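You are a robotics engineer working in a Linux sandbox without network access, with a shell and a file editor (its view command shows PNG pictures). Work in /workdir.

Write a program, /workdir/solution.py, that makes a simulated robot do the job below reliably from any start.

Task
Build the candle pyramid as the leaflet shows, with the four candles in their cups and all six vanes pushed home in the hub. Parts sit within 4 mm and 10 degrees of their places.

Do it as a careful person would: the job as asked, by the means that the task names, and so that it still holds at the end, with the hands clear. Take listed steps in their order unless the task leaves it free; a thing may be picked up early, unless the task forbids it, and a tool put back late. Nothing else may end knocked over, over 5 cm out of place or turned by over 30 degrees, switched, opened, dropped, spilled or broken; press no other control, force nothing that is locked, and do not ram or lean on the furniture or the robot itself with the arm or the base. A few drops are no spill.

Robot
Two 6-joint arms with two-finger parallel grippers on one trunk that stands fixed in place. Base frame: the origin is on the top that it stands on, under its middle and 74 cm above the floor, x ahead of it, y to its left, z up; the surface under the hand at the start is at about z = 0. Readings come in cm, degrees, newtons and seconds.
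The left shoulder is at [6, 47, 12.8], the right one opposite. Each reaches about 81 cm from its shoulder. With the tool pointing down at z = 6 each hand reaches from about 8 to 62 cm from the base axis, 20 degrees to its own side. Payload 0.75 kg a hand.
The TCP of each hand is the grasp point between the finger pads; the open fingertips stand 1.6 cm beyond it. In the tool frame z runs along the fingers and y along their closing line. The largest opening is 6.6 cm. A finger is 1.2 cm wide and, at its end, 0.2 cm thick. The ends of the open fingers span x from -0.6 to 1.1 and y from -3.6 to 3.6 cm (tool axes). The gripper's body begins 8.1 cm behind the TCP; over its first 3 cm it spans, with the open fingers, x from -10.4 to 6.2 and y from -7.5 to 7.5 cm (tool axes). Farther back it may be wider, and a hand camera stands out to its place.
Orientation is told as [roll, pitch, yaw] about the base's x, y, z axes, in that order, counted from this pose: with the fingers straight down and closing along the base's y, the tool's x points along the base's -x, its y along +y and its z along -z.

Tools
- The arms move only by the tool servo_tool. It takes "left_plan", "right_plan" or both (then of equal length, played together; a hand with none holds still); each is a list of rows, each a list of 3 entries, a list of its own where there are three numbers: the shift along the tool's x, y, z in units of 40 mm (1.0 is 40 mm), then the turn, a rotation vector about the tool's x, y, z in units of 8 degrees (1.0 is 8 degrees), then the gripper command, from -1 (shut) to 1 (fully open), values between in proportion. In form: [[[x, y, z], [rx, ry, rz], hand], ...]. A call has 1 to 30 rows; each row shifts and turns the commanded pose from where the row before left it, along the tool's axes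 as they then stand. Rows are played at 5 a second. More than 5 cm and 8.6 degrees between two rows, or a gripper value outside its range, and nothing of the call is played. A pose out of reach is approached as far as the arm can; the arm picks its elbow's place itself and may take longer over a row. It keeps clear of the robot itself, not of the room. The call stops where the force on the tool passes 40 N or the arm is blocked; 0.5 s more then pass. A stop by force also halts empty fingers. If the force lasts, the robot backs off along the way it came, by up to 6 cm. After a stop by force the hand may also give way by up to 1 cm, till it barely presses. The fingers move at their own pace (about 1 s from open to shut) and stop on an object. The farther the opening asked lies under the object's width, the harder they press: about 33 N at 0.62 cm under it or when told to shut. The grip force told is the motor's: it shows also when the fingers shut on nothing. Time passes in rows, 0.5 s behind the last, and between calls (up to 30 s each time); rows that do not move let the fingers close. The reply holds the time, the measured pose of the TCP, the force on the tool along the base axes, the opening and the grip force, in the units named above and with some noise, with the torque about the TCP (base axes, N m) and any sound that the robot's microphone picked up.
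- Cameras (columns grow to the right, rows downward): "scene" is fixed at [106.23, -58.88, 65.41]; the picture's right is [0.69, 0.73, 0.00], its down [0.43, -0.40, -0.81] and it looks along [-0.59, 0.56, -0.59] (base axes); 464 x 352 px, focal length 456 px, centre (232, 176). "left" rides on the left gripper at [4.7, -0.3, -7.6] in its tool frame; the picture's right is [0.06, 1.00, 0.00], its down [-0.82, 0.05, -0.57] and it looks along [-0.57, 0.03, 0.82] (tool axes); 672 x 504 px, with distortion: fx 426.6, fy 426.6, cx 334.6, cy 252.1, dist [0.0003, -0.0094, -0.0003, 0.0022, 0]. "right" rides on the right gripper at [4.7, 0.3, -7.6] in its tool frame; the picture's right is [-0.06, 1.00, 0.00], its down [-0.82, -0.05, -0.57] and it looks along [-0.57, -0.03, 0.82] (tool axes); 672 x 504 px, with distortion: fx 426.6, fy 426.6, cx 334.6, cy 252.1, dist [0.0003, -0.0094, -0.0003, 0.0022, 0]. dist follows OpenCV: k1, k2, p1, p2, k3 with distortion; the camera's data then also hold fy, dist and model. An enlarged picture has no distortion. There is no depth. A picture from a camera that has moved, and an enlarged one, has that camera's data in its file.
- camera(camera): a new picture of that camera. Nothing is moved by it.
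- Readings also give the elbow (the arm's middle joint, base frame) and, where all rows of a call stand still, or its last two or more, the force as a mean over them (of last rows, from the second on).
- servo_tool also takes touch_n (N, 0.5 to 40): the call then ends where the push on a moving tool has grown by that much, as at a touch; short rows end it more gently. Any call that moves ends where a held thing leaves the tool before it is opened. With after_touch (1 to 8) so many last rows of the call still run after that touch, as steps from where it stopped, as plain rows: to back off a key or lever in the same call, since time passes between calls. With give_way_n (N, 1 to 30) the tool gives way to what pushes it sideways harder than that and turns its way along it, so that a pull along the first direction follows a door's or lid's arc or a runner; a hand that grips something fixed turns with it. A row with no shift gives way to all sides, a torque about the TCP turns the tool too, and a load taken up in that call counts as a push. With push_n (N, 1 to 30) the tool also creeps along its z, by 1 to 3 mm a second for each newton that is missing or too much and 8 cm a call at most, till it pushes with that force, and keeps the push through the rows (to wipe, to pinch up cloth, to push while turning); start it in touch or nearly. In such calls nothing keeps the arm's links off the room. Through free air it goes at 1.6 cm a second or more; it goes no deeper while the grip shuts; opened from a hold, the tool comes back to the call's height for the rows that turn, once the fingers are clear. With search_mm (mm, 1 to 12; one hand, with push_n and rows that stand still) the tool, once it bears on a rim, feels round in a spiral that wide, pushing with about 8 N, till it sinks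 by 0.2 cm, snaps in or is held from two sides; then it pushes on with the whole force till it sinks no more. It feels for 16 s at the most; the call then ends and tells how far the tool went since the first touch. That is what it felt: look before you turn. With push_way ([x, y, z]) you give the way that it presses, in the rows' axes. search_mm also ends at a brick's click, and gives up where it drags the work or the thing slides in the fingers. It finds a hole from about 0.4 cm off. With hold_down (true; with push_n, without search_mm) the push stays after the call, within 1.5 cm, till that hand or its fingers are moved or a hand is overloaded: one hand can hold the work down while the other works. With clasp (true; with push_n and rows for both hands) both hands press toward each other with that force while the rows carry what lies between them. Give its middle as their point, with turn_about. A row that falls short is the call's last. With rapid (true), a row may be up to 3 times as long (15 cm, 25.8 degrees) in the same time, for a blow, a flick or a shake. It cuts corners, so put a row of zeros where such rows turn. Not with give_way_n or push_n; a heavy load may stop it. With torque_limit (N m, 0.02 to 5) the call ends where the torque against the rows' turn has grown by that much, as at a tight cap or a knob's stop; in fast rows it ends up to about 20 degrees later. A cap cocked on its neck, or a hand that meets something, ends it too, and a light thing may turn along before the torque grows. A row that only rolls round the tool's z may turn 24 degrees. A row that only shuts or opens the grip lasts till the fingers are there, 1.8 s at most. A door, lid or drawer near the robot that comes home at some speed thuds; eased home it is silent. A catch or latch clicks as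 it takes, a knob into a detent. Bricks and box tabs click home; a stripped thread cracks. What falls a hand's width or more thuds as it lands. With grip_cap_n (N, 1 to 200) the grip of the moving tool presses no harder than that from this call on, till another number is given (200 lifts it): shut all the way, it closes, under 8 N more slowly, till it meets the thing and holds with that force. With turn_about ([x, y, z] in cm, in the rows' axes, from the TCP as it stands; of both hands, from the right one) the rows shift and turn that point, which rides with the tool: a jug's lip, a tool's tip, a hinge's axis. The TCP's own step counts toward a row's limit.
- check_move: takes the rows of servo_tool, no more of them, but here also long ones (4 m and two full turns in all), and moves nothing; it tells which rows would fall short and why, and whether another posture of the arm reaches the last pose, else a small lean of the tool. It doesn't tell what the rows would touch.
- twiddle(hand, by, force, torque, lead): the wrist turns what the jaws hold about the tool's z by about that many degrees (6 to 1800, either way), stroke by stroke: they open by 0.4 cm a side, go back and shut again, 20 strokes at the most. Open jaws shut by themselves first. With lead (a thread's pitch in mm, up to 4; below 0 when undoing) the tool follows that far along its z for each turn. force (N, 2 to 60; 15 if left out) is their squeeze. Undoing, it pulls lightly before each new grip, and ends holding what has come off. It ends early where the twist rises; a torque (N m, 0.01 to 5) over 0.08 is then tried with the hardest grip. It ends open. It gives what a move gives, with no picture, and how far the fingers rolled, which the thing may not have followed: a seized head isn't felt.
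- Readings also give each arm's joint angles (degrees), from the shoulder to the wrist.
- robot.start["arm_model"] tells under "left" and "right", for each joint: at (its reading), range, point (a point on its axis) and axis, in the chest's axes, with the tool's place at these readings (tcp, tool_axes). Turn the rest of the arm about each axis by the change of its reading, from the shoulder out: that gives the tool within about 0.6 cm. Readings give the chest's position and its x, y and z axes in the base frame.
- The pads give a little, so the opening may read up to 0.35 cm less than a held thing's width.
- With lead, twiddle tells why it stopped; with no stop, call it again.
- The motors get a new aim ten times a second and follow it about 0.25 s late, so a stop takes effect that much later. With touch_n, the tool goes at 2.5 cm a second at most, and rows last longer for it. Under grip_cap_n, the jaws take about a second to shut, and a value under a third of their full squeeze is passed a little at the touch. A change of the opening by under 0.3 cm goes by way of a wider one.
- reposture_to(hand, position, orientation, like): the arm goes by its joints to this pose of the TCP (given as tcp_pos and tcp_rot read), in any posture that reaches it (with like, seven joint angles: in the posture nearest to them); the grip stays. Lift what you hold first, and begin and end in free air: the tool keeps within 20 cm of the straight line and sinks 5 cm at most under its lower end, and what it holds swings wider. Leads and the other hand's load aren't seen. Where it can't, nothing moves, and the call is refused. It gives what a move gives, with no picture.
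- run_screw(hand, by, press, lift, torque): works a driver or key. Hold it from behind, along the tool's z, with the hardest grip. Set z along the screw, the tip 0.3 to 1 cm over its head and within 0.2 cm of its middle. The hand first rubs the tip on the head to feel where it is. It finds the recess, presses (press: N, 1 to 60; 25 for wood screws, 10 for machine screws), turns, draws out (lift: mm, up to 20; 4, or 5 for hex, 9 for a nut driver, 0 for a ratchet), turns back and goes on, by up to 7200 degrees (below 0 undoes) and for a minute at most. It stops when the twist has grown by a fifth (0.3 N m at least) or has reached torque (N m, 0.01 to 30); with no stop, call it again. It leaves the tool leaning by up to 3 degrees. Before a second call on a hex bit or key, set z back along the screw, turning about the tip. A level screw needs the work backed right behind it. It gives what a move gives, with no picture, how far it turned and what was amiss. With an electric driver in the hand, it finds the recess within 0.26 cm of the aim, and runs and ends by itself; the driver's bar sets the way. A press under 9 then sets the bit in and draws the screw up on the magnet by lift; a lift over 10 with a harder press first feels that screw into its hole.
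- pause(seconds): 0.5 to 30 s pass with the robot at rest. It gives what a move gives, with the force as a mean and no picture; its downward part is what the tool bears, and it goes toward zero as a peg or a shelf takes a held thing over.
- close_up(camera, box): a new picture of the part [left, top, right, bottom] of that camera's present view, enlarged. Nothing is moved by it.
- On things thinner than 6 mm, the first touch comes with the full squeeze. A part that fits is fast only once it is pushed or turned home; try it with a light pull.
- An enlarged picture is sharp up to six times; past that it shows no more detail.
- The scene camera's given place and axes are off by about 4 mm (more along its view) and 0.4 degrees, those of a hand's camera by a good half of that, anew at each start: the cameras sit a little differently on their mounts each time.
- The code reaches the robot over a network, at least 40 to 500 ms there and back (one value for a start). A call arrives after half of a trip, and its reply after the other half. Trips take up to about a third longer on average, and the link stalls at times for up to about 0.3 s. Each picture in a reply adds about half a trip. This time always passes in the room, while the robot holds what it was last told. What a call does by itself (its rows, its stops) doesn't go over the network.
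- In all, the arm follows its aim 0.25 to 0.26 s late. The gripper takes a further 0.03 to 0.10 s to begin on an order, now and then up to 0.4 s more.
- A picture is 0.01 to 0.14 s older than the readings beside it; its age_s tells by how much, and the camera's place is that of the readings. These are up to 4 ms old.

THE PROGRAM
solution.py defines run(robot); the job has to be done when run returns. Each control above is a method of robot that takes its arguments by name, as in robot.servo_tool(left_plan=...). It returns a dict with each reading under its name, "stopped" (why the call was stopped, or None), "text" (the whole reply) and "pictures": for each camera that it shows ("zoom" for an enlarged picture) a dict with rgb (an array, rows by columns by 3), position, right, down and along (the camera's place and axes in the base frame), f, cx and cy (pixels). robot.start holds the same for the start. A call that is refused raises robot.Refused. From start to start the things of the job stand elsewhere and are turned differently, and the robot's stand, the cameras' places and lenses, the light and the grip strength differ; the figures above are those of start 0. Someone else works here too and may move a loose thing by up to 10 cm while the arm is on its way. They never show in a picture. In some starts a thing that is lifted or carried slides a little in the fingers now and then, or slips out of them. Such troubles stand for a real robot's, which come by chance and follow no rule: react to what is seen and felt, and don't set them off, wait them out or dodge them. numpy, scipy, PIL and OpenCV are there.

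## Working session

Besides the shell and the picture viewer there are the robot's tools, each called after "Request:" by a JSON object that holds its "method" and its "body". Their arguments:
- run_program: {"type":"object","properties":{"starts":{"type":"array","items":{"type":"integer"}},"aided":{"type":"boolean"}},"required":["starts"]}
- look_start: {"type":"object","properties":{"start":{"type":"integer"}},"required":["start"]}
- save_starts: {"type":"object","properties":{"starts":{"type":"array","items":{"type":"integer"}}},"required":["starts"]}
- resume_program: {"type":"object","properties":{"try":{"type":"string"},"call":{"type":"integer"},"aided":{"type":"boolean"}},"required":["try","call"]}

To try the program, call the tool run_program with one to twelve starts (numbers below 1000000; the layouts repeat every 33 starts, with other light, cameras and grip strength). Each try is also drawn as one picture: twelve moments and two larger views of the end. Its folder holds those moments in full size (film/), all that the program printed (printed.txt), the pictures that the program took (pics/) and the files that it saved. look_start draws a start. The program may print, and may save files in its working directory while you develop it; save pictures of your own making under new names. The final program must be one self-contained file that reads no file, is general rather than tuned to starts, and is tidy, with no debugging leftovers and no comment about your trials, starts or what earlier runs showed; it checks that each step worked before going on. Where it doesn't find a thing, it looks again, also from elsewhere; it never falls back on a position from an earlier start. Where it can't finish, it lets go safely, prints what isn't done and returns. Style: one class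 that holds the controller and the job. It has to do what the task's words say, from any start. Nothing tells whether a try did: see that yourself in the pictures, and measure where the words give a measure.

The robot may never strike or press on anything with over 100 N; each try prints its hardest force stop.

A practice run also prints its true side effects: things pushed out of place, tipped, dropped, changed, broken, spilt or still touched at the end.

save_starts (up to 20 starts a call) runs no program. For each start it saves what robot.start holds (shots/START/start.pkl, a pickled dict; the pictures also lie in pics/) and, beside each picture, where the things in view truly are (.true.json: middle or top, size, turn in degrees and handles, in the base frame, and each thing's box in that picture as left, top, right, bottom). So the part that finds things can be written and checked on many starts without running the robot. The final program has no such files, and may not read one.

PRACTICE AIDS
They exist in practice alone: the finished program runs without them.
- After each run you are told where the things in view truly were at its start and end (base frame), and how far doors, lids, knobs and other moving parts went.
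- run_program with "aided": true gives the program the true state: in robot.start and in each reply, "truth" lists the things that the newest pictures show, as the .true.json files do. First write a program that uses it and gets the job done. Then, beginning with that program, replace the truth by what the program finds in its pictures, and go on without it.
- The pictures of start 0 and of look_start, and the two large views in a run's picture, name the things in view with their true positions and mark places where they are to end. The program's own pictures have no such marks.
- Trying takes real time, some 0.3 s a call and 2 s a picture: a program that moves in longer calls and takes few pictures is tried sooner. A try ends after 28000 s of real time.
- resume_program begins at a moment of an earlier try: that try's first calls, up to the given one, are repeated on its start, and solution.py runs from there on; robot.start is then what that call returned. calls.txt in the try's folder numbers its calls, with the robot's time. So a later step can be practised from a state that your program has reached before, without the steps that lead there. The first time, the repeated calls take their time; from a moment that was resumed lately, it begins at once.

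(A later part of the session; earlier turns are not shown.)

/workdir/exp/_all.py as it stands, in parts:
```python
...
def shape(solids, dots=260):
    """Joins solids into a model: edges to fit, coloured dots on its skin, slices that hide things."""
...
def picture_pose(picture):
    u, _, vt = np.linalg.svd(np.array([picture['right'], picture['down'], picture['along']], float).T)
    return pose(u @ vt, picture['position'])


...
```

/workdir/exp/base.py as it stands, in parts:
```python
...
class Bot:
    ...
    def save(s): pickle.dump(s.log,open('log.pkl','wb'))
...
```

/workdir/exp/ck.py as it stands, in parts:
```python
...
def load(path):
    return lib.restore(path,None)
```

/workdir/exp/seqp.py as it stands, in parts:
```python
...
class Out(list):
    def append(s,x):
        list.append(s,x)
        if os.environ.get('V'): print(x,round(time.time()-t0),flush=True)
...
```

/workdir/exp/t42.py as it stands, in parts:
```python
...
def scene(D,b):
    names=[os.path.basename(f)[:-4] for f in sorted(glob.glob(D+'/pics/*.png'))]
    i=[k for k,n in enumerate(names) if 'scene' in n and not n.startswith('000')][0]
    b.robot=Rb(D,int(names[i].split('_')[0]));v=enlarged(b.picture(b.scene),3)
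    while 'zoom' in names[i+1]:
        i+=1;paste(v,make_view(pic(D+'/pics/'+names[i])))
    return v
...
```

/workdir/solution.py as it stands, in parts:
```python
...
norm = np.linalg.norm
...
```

View /workdir/runs/045_start325/film.png

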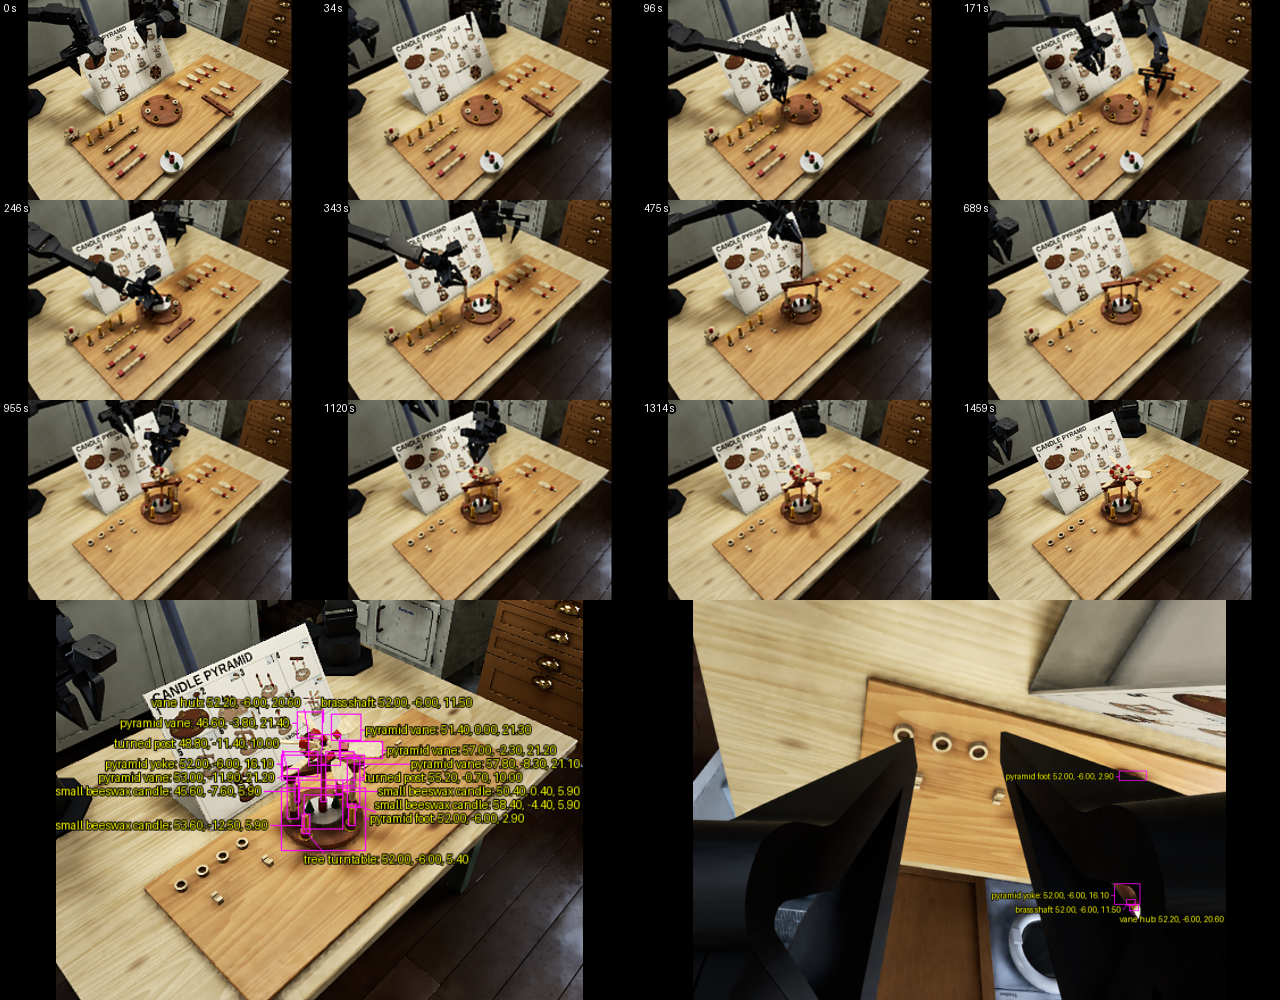

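```bash
cd /workdir && python3 - <<'E'
import glob, numpy as np, cv2, json
from PIL import Image
hub={324:(48.8,-4.7),325:(52.2,-6),326:(48.3,6),327:(48.6,5.3),328:(47.9,3.2),329:(49.3,4),330:(48,-1.8),331:(51.7,5.5),332:(50.5,7.5),333:(48.2,-6.1),334:(45.1,-.4),335:(49.2,4.9)}
tiles=[]
for n,(x,y) in hub.items():
    d=f'runs/045_start{n}'
    f=sorted(glob.glob(d+'/film/11_*'))[0]
    im=np.array(Image.open(f).convert('RGB'))
    j=json.load(open(sorted(glob.glob(d+'/pics/*scene.json'))[0]))
    p=np.array([x,y,16])-j['position']; k=im.shape[1]/464
    u=k*(j['cx']+j['f']*(p@j['right'])/(p@j['along'])); v=k*(j['cy']+j['f']*(p@j['down'])/(p@j['along']))
    c=cv2.getRectSubPix(im,(int(170*k),int(140*k)),(u,v))
    t=cv2.resize(c,(400,330),interpolation=cv2.INTER_CUBIC); cv2.putText(t,str(n),(4,18),0,.6,(0,255,255),2); tiles.append(t)
print(im.shape)
Image.fromarray(np.vstack([np.hstack(tiles[i:i+4]) for i in range(0,12,4)])).save('m2.png')
E
grep -n "def turn_foot\|FOOT" src/[f-y]_*.py | grep -v "FOOT_" | head; grep -n "def .*foot" -A6 src/*.py | head -40
```

```text
(400, 640, 3)
src/j_job.py:117:            body.failures, self.prepared = body.failures + 1, [sort for sort in self.prepared if sort is not FOOT]
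src/j_job.py:151:        outline = carry(self.place(self.board) @ T, outline_points(FOOT.model))
src/j_job.py:156:            return self.prepared.append(FOOT)
src/j_job.py:217:            raise Trouble(f'the {sort.name if self.foot.known else FOOT.name} is not to be found')
src/j_job.py:222:        for early in (FOOT, YOKE, HUB):
src/j_job.py:224:                return self.set_foot() if early is FOOT else self.prepare(early)
src/a_parts.py:28:def foot_fittings():
src/a_parts.py-29-    solids = [tube(.89, (0, 2.6), .56, .45, BRASS)]
src/a_parts.py-30-    solids += [tube(1.1, (FOOT_TOP, 3), .63, .52, PALE, shift(x)) for x in (-POST_X, POST_X)]
src/a_parts.py-31-    for x, y in CUPS:
src/a_parts.py-32-        solids += [tube(1.05, (1.65, 3), .85, .75, BRASS, shift(x, y)), rim(1.5, 1.65, shift(x, y))]
src/a_parts.py-33-    return solids
src/a_parts.py-34-
--
src/a_parts.py:36:def foot_model():
src/a_parts.py-37-    return shape([lathe([(8.68, .2), (8.68, .5), (FOOT_RADIUS, FOOT_TOP)], DARK, sides=64)] + foot_fittings())
src/a_parts.py-38-
src/a_parts.py-39-
src/a_parts.py-40-def turntable_model():
src/a_parts.py-41-    tiers = [(1.02, 2), (.6, 2.73)], [(.8, 2.73), (.5, 3.44)], [(.61, 3.44), (.18, 4.8)]
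src/a_parts.py-42-    return shape([lathe([(4, 0), (4, 1)], PALE, sides=48), lathe([(4, 1), (4, 1.4)], WHITE, sides=48),
--
src/j_job.py:143:    def set_foot(self):
src/j_job.py-144-        """Turns the foot a little if the frame would bar the way to a cup, and draws it a little nearer if the
src/j_job.py-145-        hands would not get the yoke onto the posts."""
src/j_job.py-146-        foot, T = self.foot, self.foot.local
src/j_job.py-147-        if self.frame_costs(CANDLE, T) > 7:
src/j_job.py-148-            T = min((T @ spin(EZ, angle) for angle in (-8, 8, -14, 14, -20, 20)),
src/j_job.py-149-                    key=lambda T: max(self.frame_costs(CANDLE, T), 4) + angle_between(T[:3, 0], foot.local[:3, 0]) / 5)
```

View /workdir/m2.png

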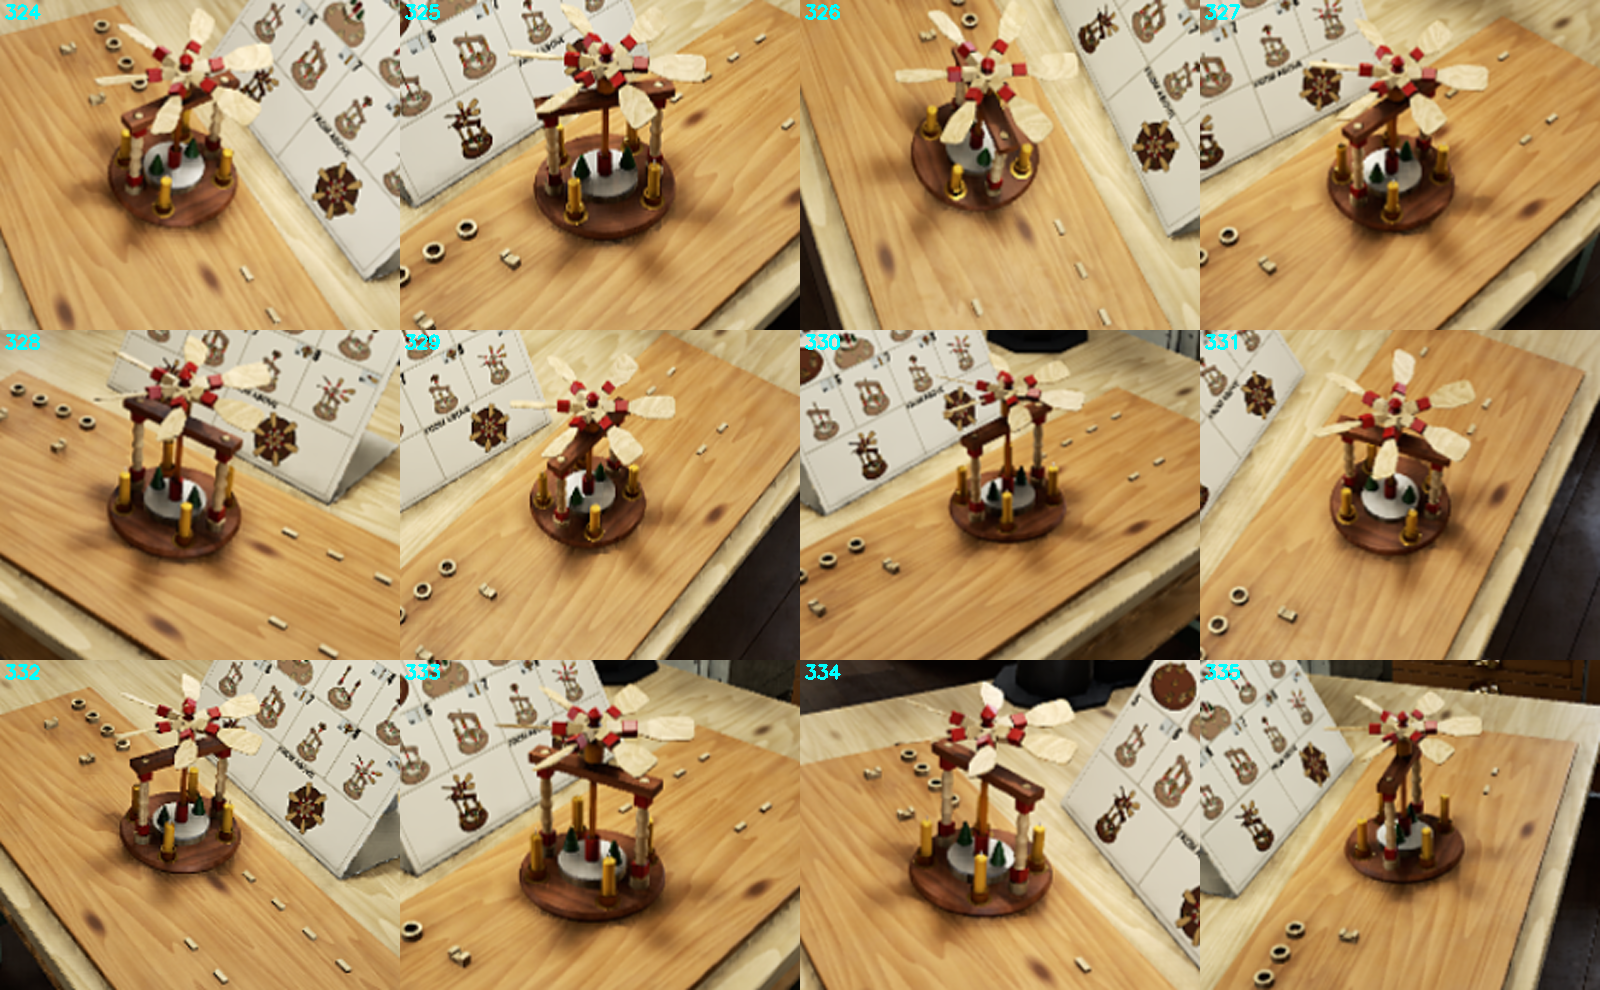

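```bash
cd /workdir && cmp solution.py runs/045_start335/solution.py && echo "tested file"; grep -nE "^import|^from|^class |^def run|open\(|imwrite|print\(|truth|LOG|sleep" solution.py; grep -niE "#.*(start [0-9]|trial|earlier run|layout|debug|todo)" solution.py | head
python3 - <<'E'
import numpy as np
R={324:((48.7,-4.9),(48.8,-4.7),[(51,-10.4),(45,-9.4),(52.7,-.1),(42.9,-3.9),(54.8,-5.7)]),
325:((52,-6),(52.2,-6),[(51.4,0),(57,-2.3),(53,-11.9),(46.6,-3.8),(57.8,-8.3)]),
326:((48.2,5.9),(48.3,6),[(44,1.8),(52.6,10.2),(46.8,11.8),(42.5,7.6),(54.1,4.3)]),
327:((48.4,5.1),(48.6,5.3),[(43,7.4),(53.3,9),(47.7,11.2),(43.9,1.5),(54.2,3.1)]),
328:((47.8,3.1),(47.9,3.2),[(52.9,-.2),(53.3,5.9),(48.3,9.2),(42.5,.6),(47.5,-2.8)]),
329:((49.3,3.8),(49.3,4),[(54.9,1.7),(50.1,-2),(54.1,7.7),(44.6,.3),(48.5,10)]),
330:((48,-2),(48,-1.8),[(47.6,-7.8),(53.4,.9),(48.4,4.2),(42.6,-4.4),(53,-5.2)]),
331:((51.7,5.3),(51.7,5.5),[(57.6,4.3),(53.6,-.2),(49.8,11.2),(47.8,.9),(55.7,10)]),
332:((50.5,7.4),(50.5,7.5),[(56.5,6.7),(52.9,1.9),(48.2,13),(46.9,2.7),(54.2,12.3)]),
333:((48.1,-6.3),(48.2,-6.1),[(43.5,-10),(53.8,-8.3),(47.2,-.2),(42.5,-4.2),(49.2,-12.1)]),
334:((45,-.4),(45.1,-.4),[(48,-5.7),(51.1,-.5),(42.2,4.9),(39.1,-.3),(41.9,-5.5)]),
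335:((49,5),(49.2,4.9),[(43.5,3),(54.9,6.9),(50.4,10.8),(44.6,8.7),(53.8,1)])}
for n,(f,h,v) in R.items():
    f,h,v=map(np.array,(f,h,v)); print(n,'hub off %.2f'%np.linalg.norm(h-f),'vane radius',np.round(np.linalg.norm(v-h,axis=1),2))
import glob,cv2
from PIL import Image
for k,ns in enumerate((range(324,330),range(330,336))):
    rows=[]
    for n in ns:
        fs=sorted(glob.glob(f'runs/045_start{n}/film/*.png'))[5:11]
        r=[]
        for f in fs:
            t=cv2.resize(np.array(Image.open(f).convert('RGB'))[20:380,80:560],(320,240),interpolation=cv2.INTER_AREA); cv2.putText(t,f'{n} '+f.split('_')[-1][:-4],(4,16),0,.5,(0,255,255),2); r.append(t)
        rows.append(np.hstack(r))
    Image.fromarray(np.vstack(rows)).save(f'm3{k}.png')
E
```

```text
tested file
5:import heapq
6:from functools import lru_cache
7:from itertools import chain, combinations, islice, product, takewhile
8:from types import SimpleNamespace
10:import cv2
11:import numpy as np
18:class Record(SimpleNamespace):
1087:class Trouble(Exception):
1091:class PyramidBuilder:
2651:                print(f'The {arm.name} hand is not clear: {trouble}.')
2656:            print(f'Not done: {", ".join(undone) or "everything"}. Last trouble: {self.last_trouble}.')
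2658:            print('The pyramid is built.')
2661:def run(robot):
324 hub off 0.22 vane radius [6.11 6.04 6.03 5.95 6.08]
325 hub off 0.20 vane radius [6.05 6.06 5.95 6.02 6.05]
326 hub off 0.14 vane radius [6.01 6.01 5.99 6.02 6.04]
327 hub off 0.28 vane radius [5.98 5.98 5.97 6.04 6.02]
328 hub off 0.14 vane radius [6.05 6.04 6.01 5.99 6.01]
329 hub off 0.20 vane radius [6.05 6.05 6.06 5.98 6.05]
330 hub off 0.20 vane radius [6.01 6.04 6.01 5.99 6.05]
331 hub off 0.20 vane radius [6.02 6.01 6.01 6.03 6.02]
332 hub off 0.10 vane radius [6.05 6.09 5.96 6.   6.06]
333 hub off 0.22 vane radius [6.11 6.02 5.98 6.01 6.08]
334 hub off 0.10 vane radius [6.04 6.   6.04 6.   6.02]
335 hub off 0.22 vane radius [6.01 6.04 6.02 5.97 6.03]
```

View /workdir/m30.png

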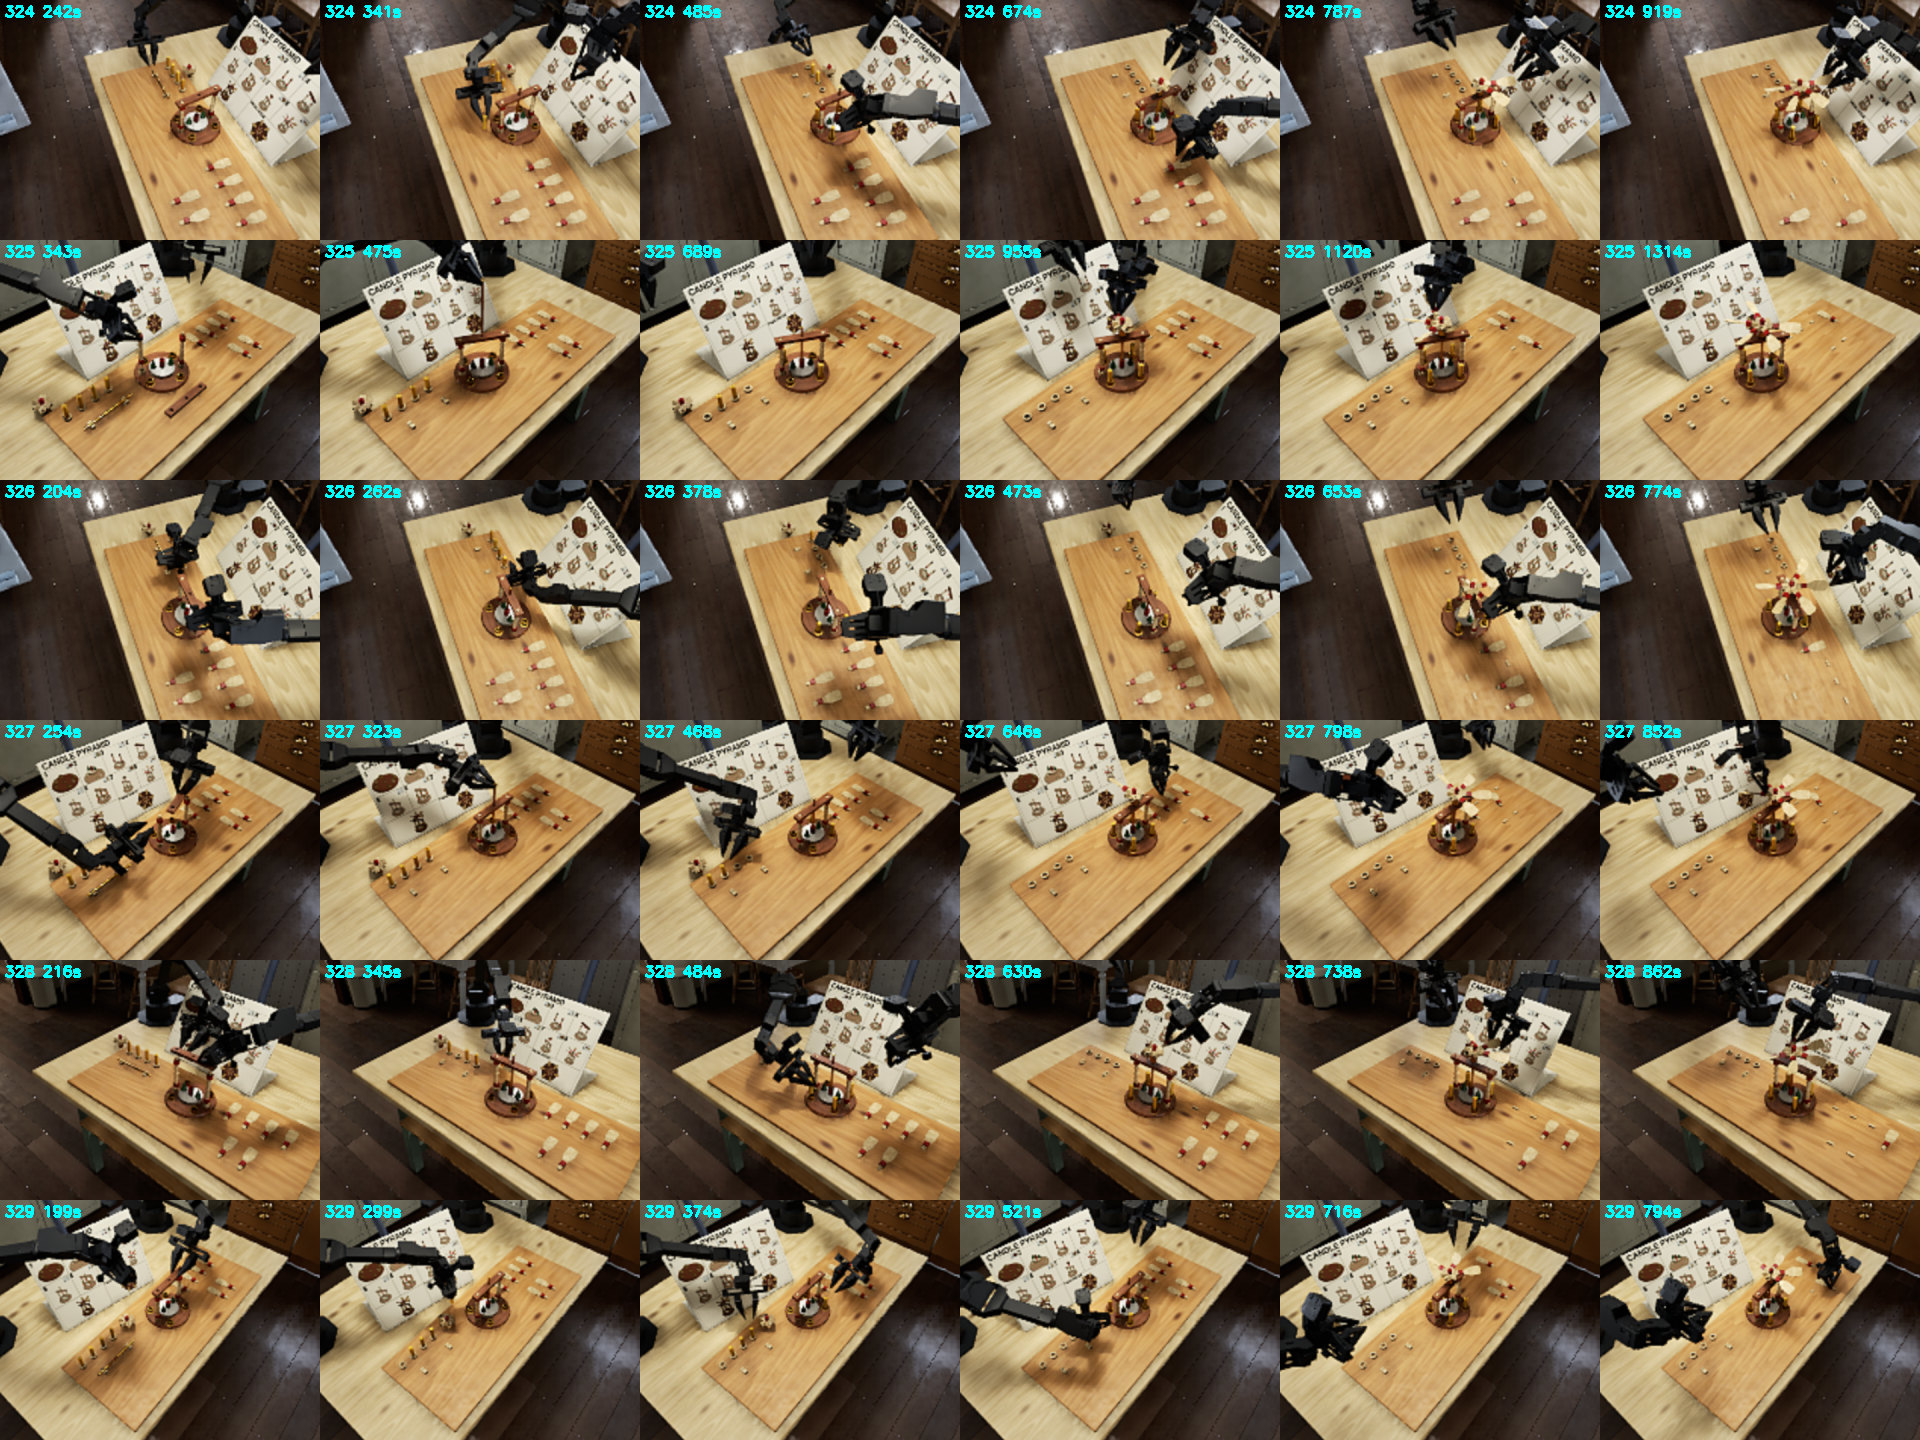

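View /workdir/m31.png

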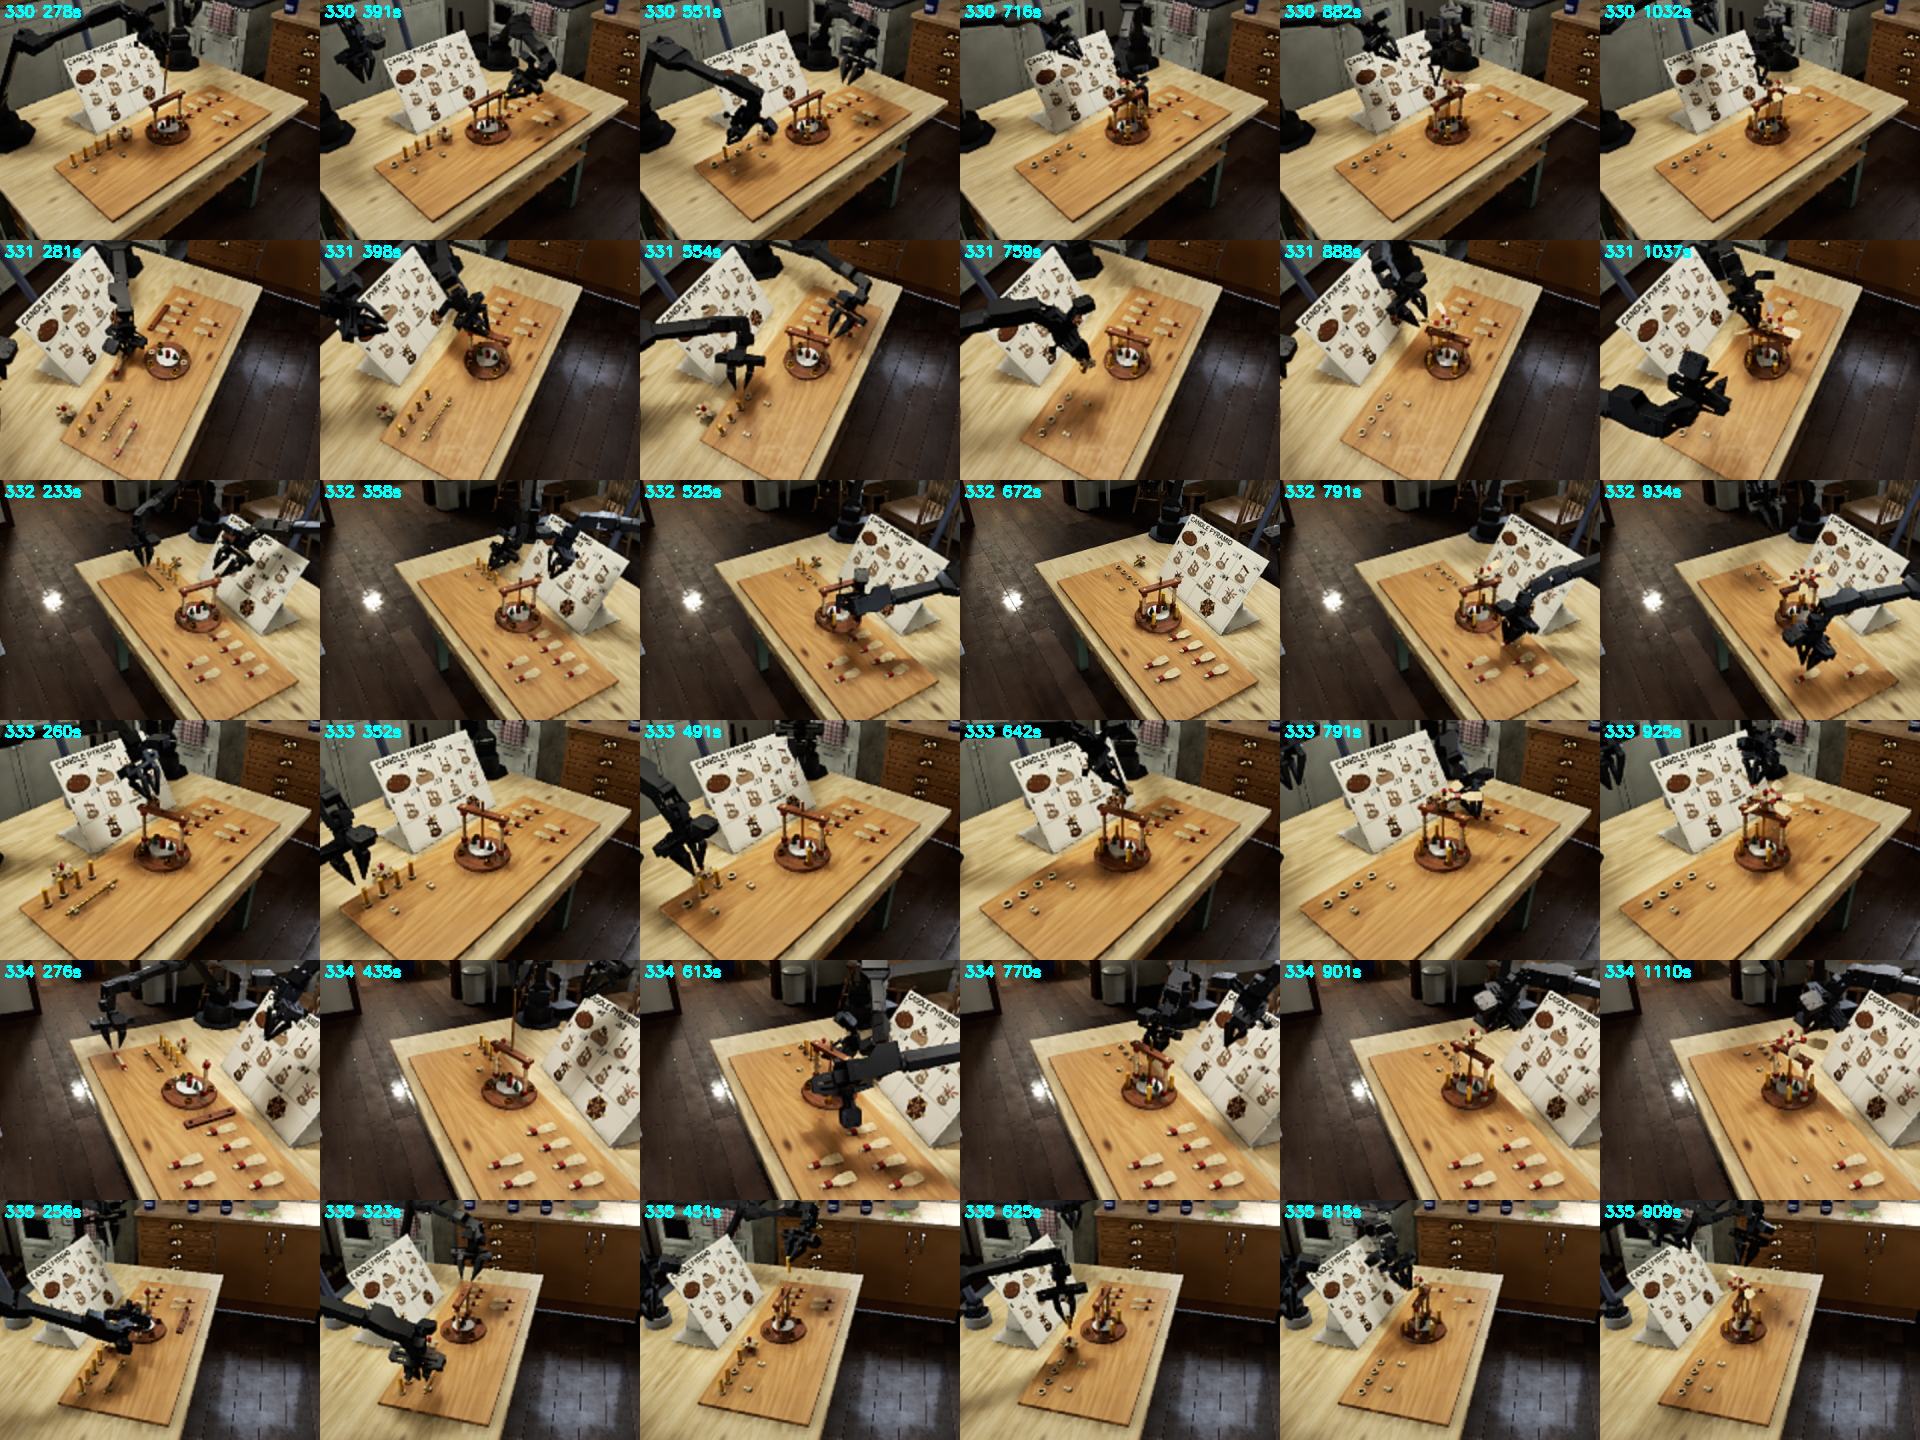

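```bash
cd /workdir && python3 - <<'E'
import glob,cv2,json,numpy as np
from PIL import Image
d='runs/045_start326'
fs=sorted(glob.glob(d+'/film/*.png'))[8:11]
top=np.hstack([cv2.resize(np.array(Image.open(f).convert('RGB'))[130:400,280:560],(600,578),interpolation=cv2.INTER_CUBIC) for f in fs])
sc=[f for f in sorted(glob.glob(d+'/pics/*_scene.png')) if int(f.split('/')[-1].split('_')[0])>500]
print(len(sc),[f.split('/')[-1][:3] for f in sc])
sc=sc[::max(1,len(sc)//24)][:27]
t=[]
for f in sc:
    a=cv2.resize(np.array(Image.open(f).convert('RGB'))[100:352,170:400],(200,220)); cv2.putText(a,f.split('/')[-1][:3],(4,16),0,.5,(0,255,255),2); t.append(a)
while len(t)%9: t.append(np.zeros((220,200,3),np.uint8))
Image.fromarray(np.vstack([top]+[np.hstack(t[i:i+9]) for i in range(0,len(t),9)])).save('m4.png')
E
```

```text
0 []
```

View /workdir/m4.png

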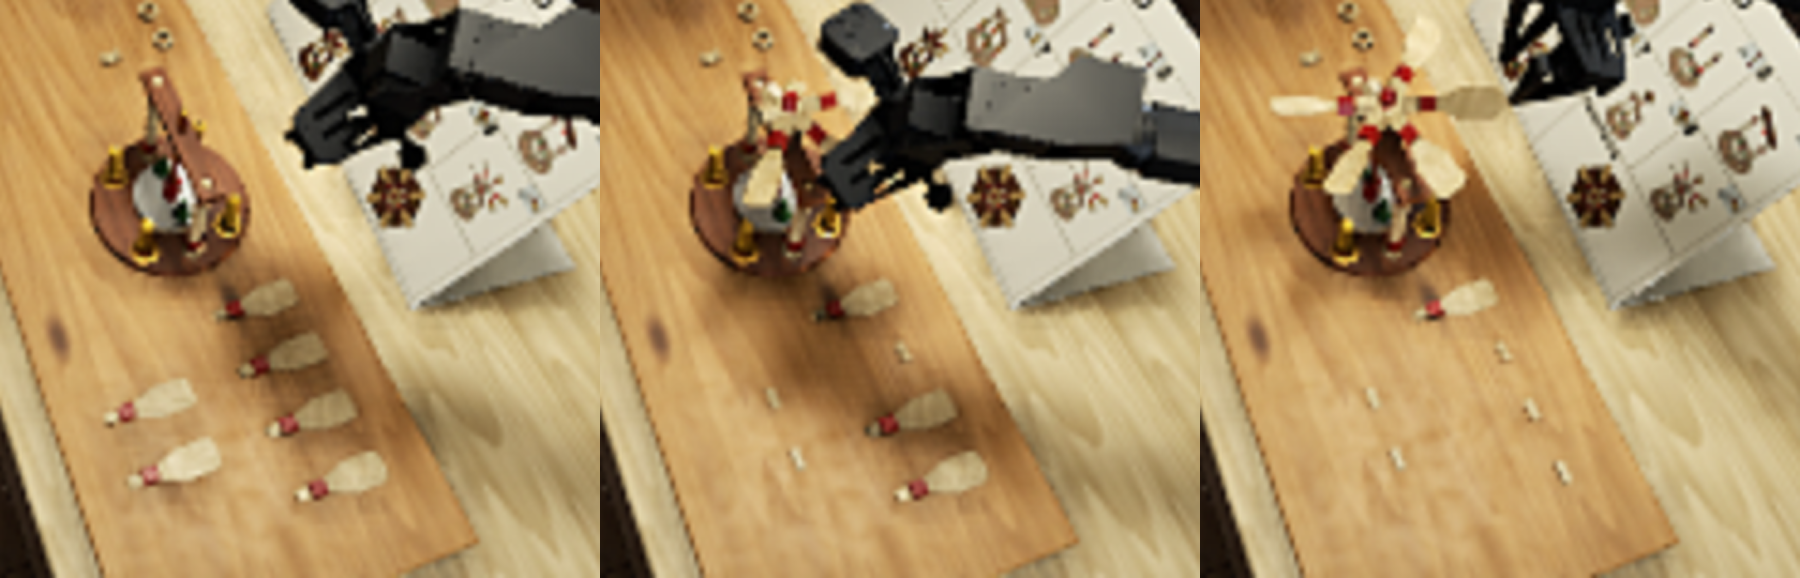

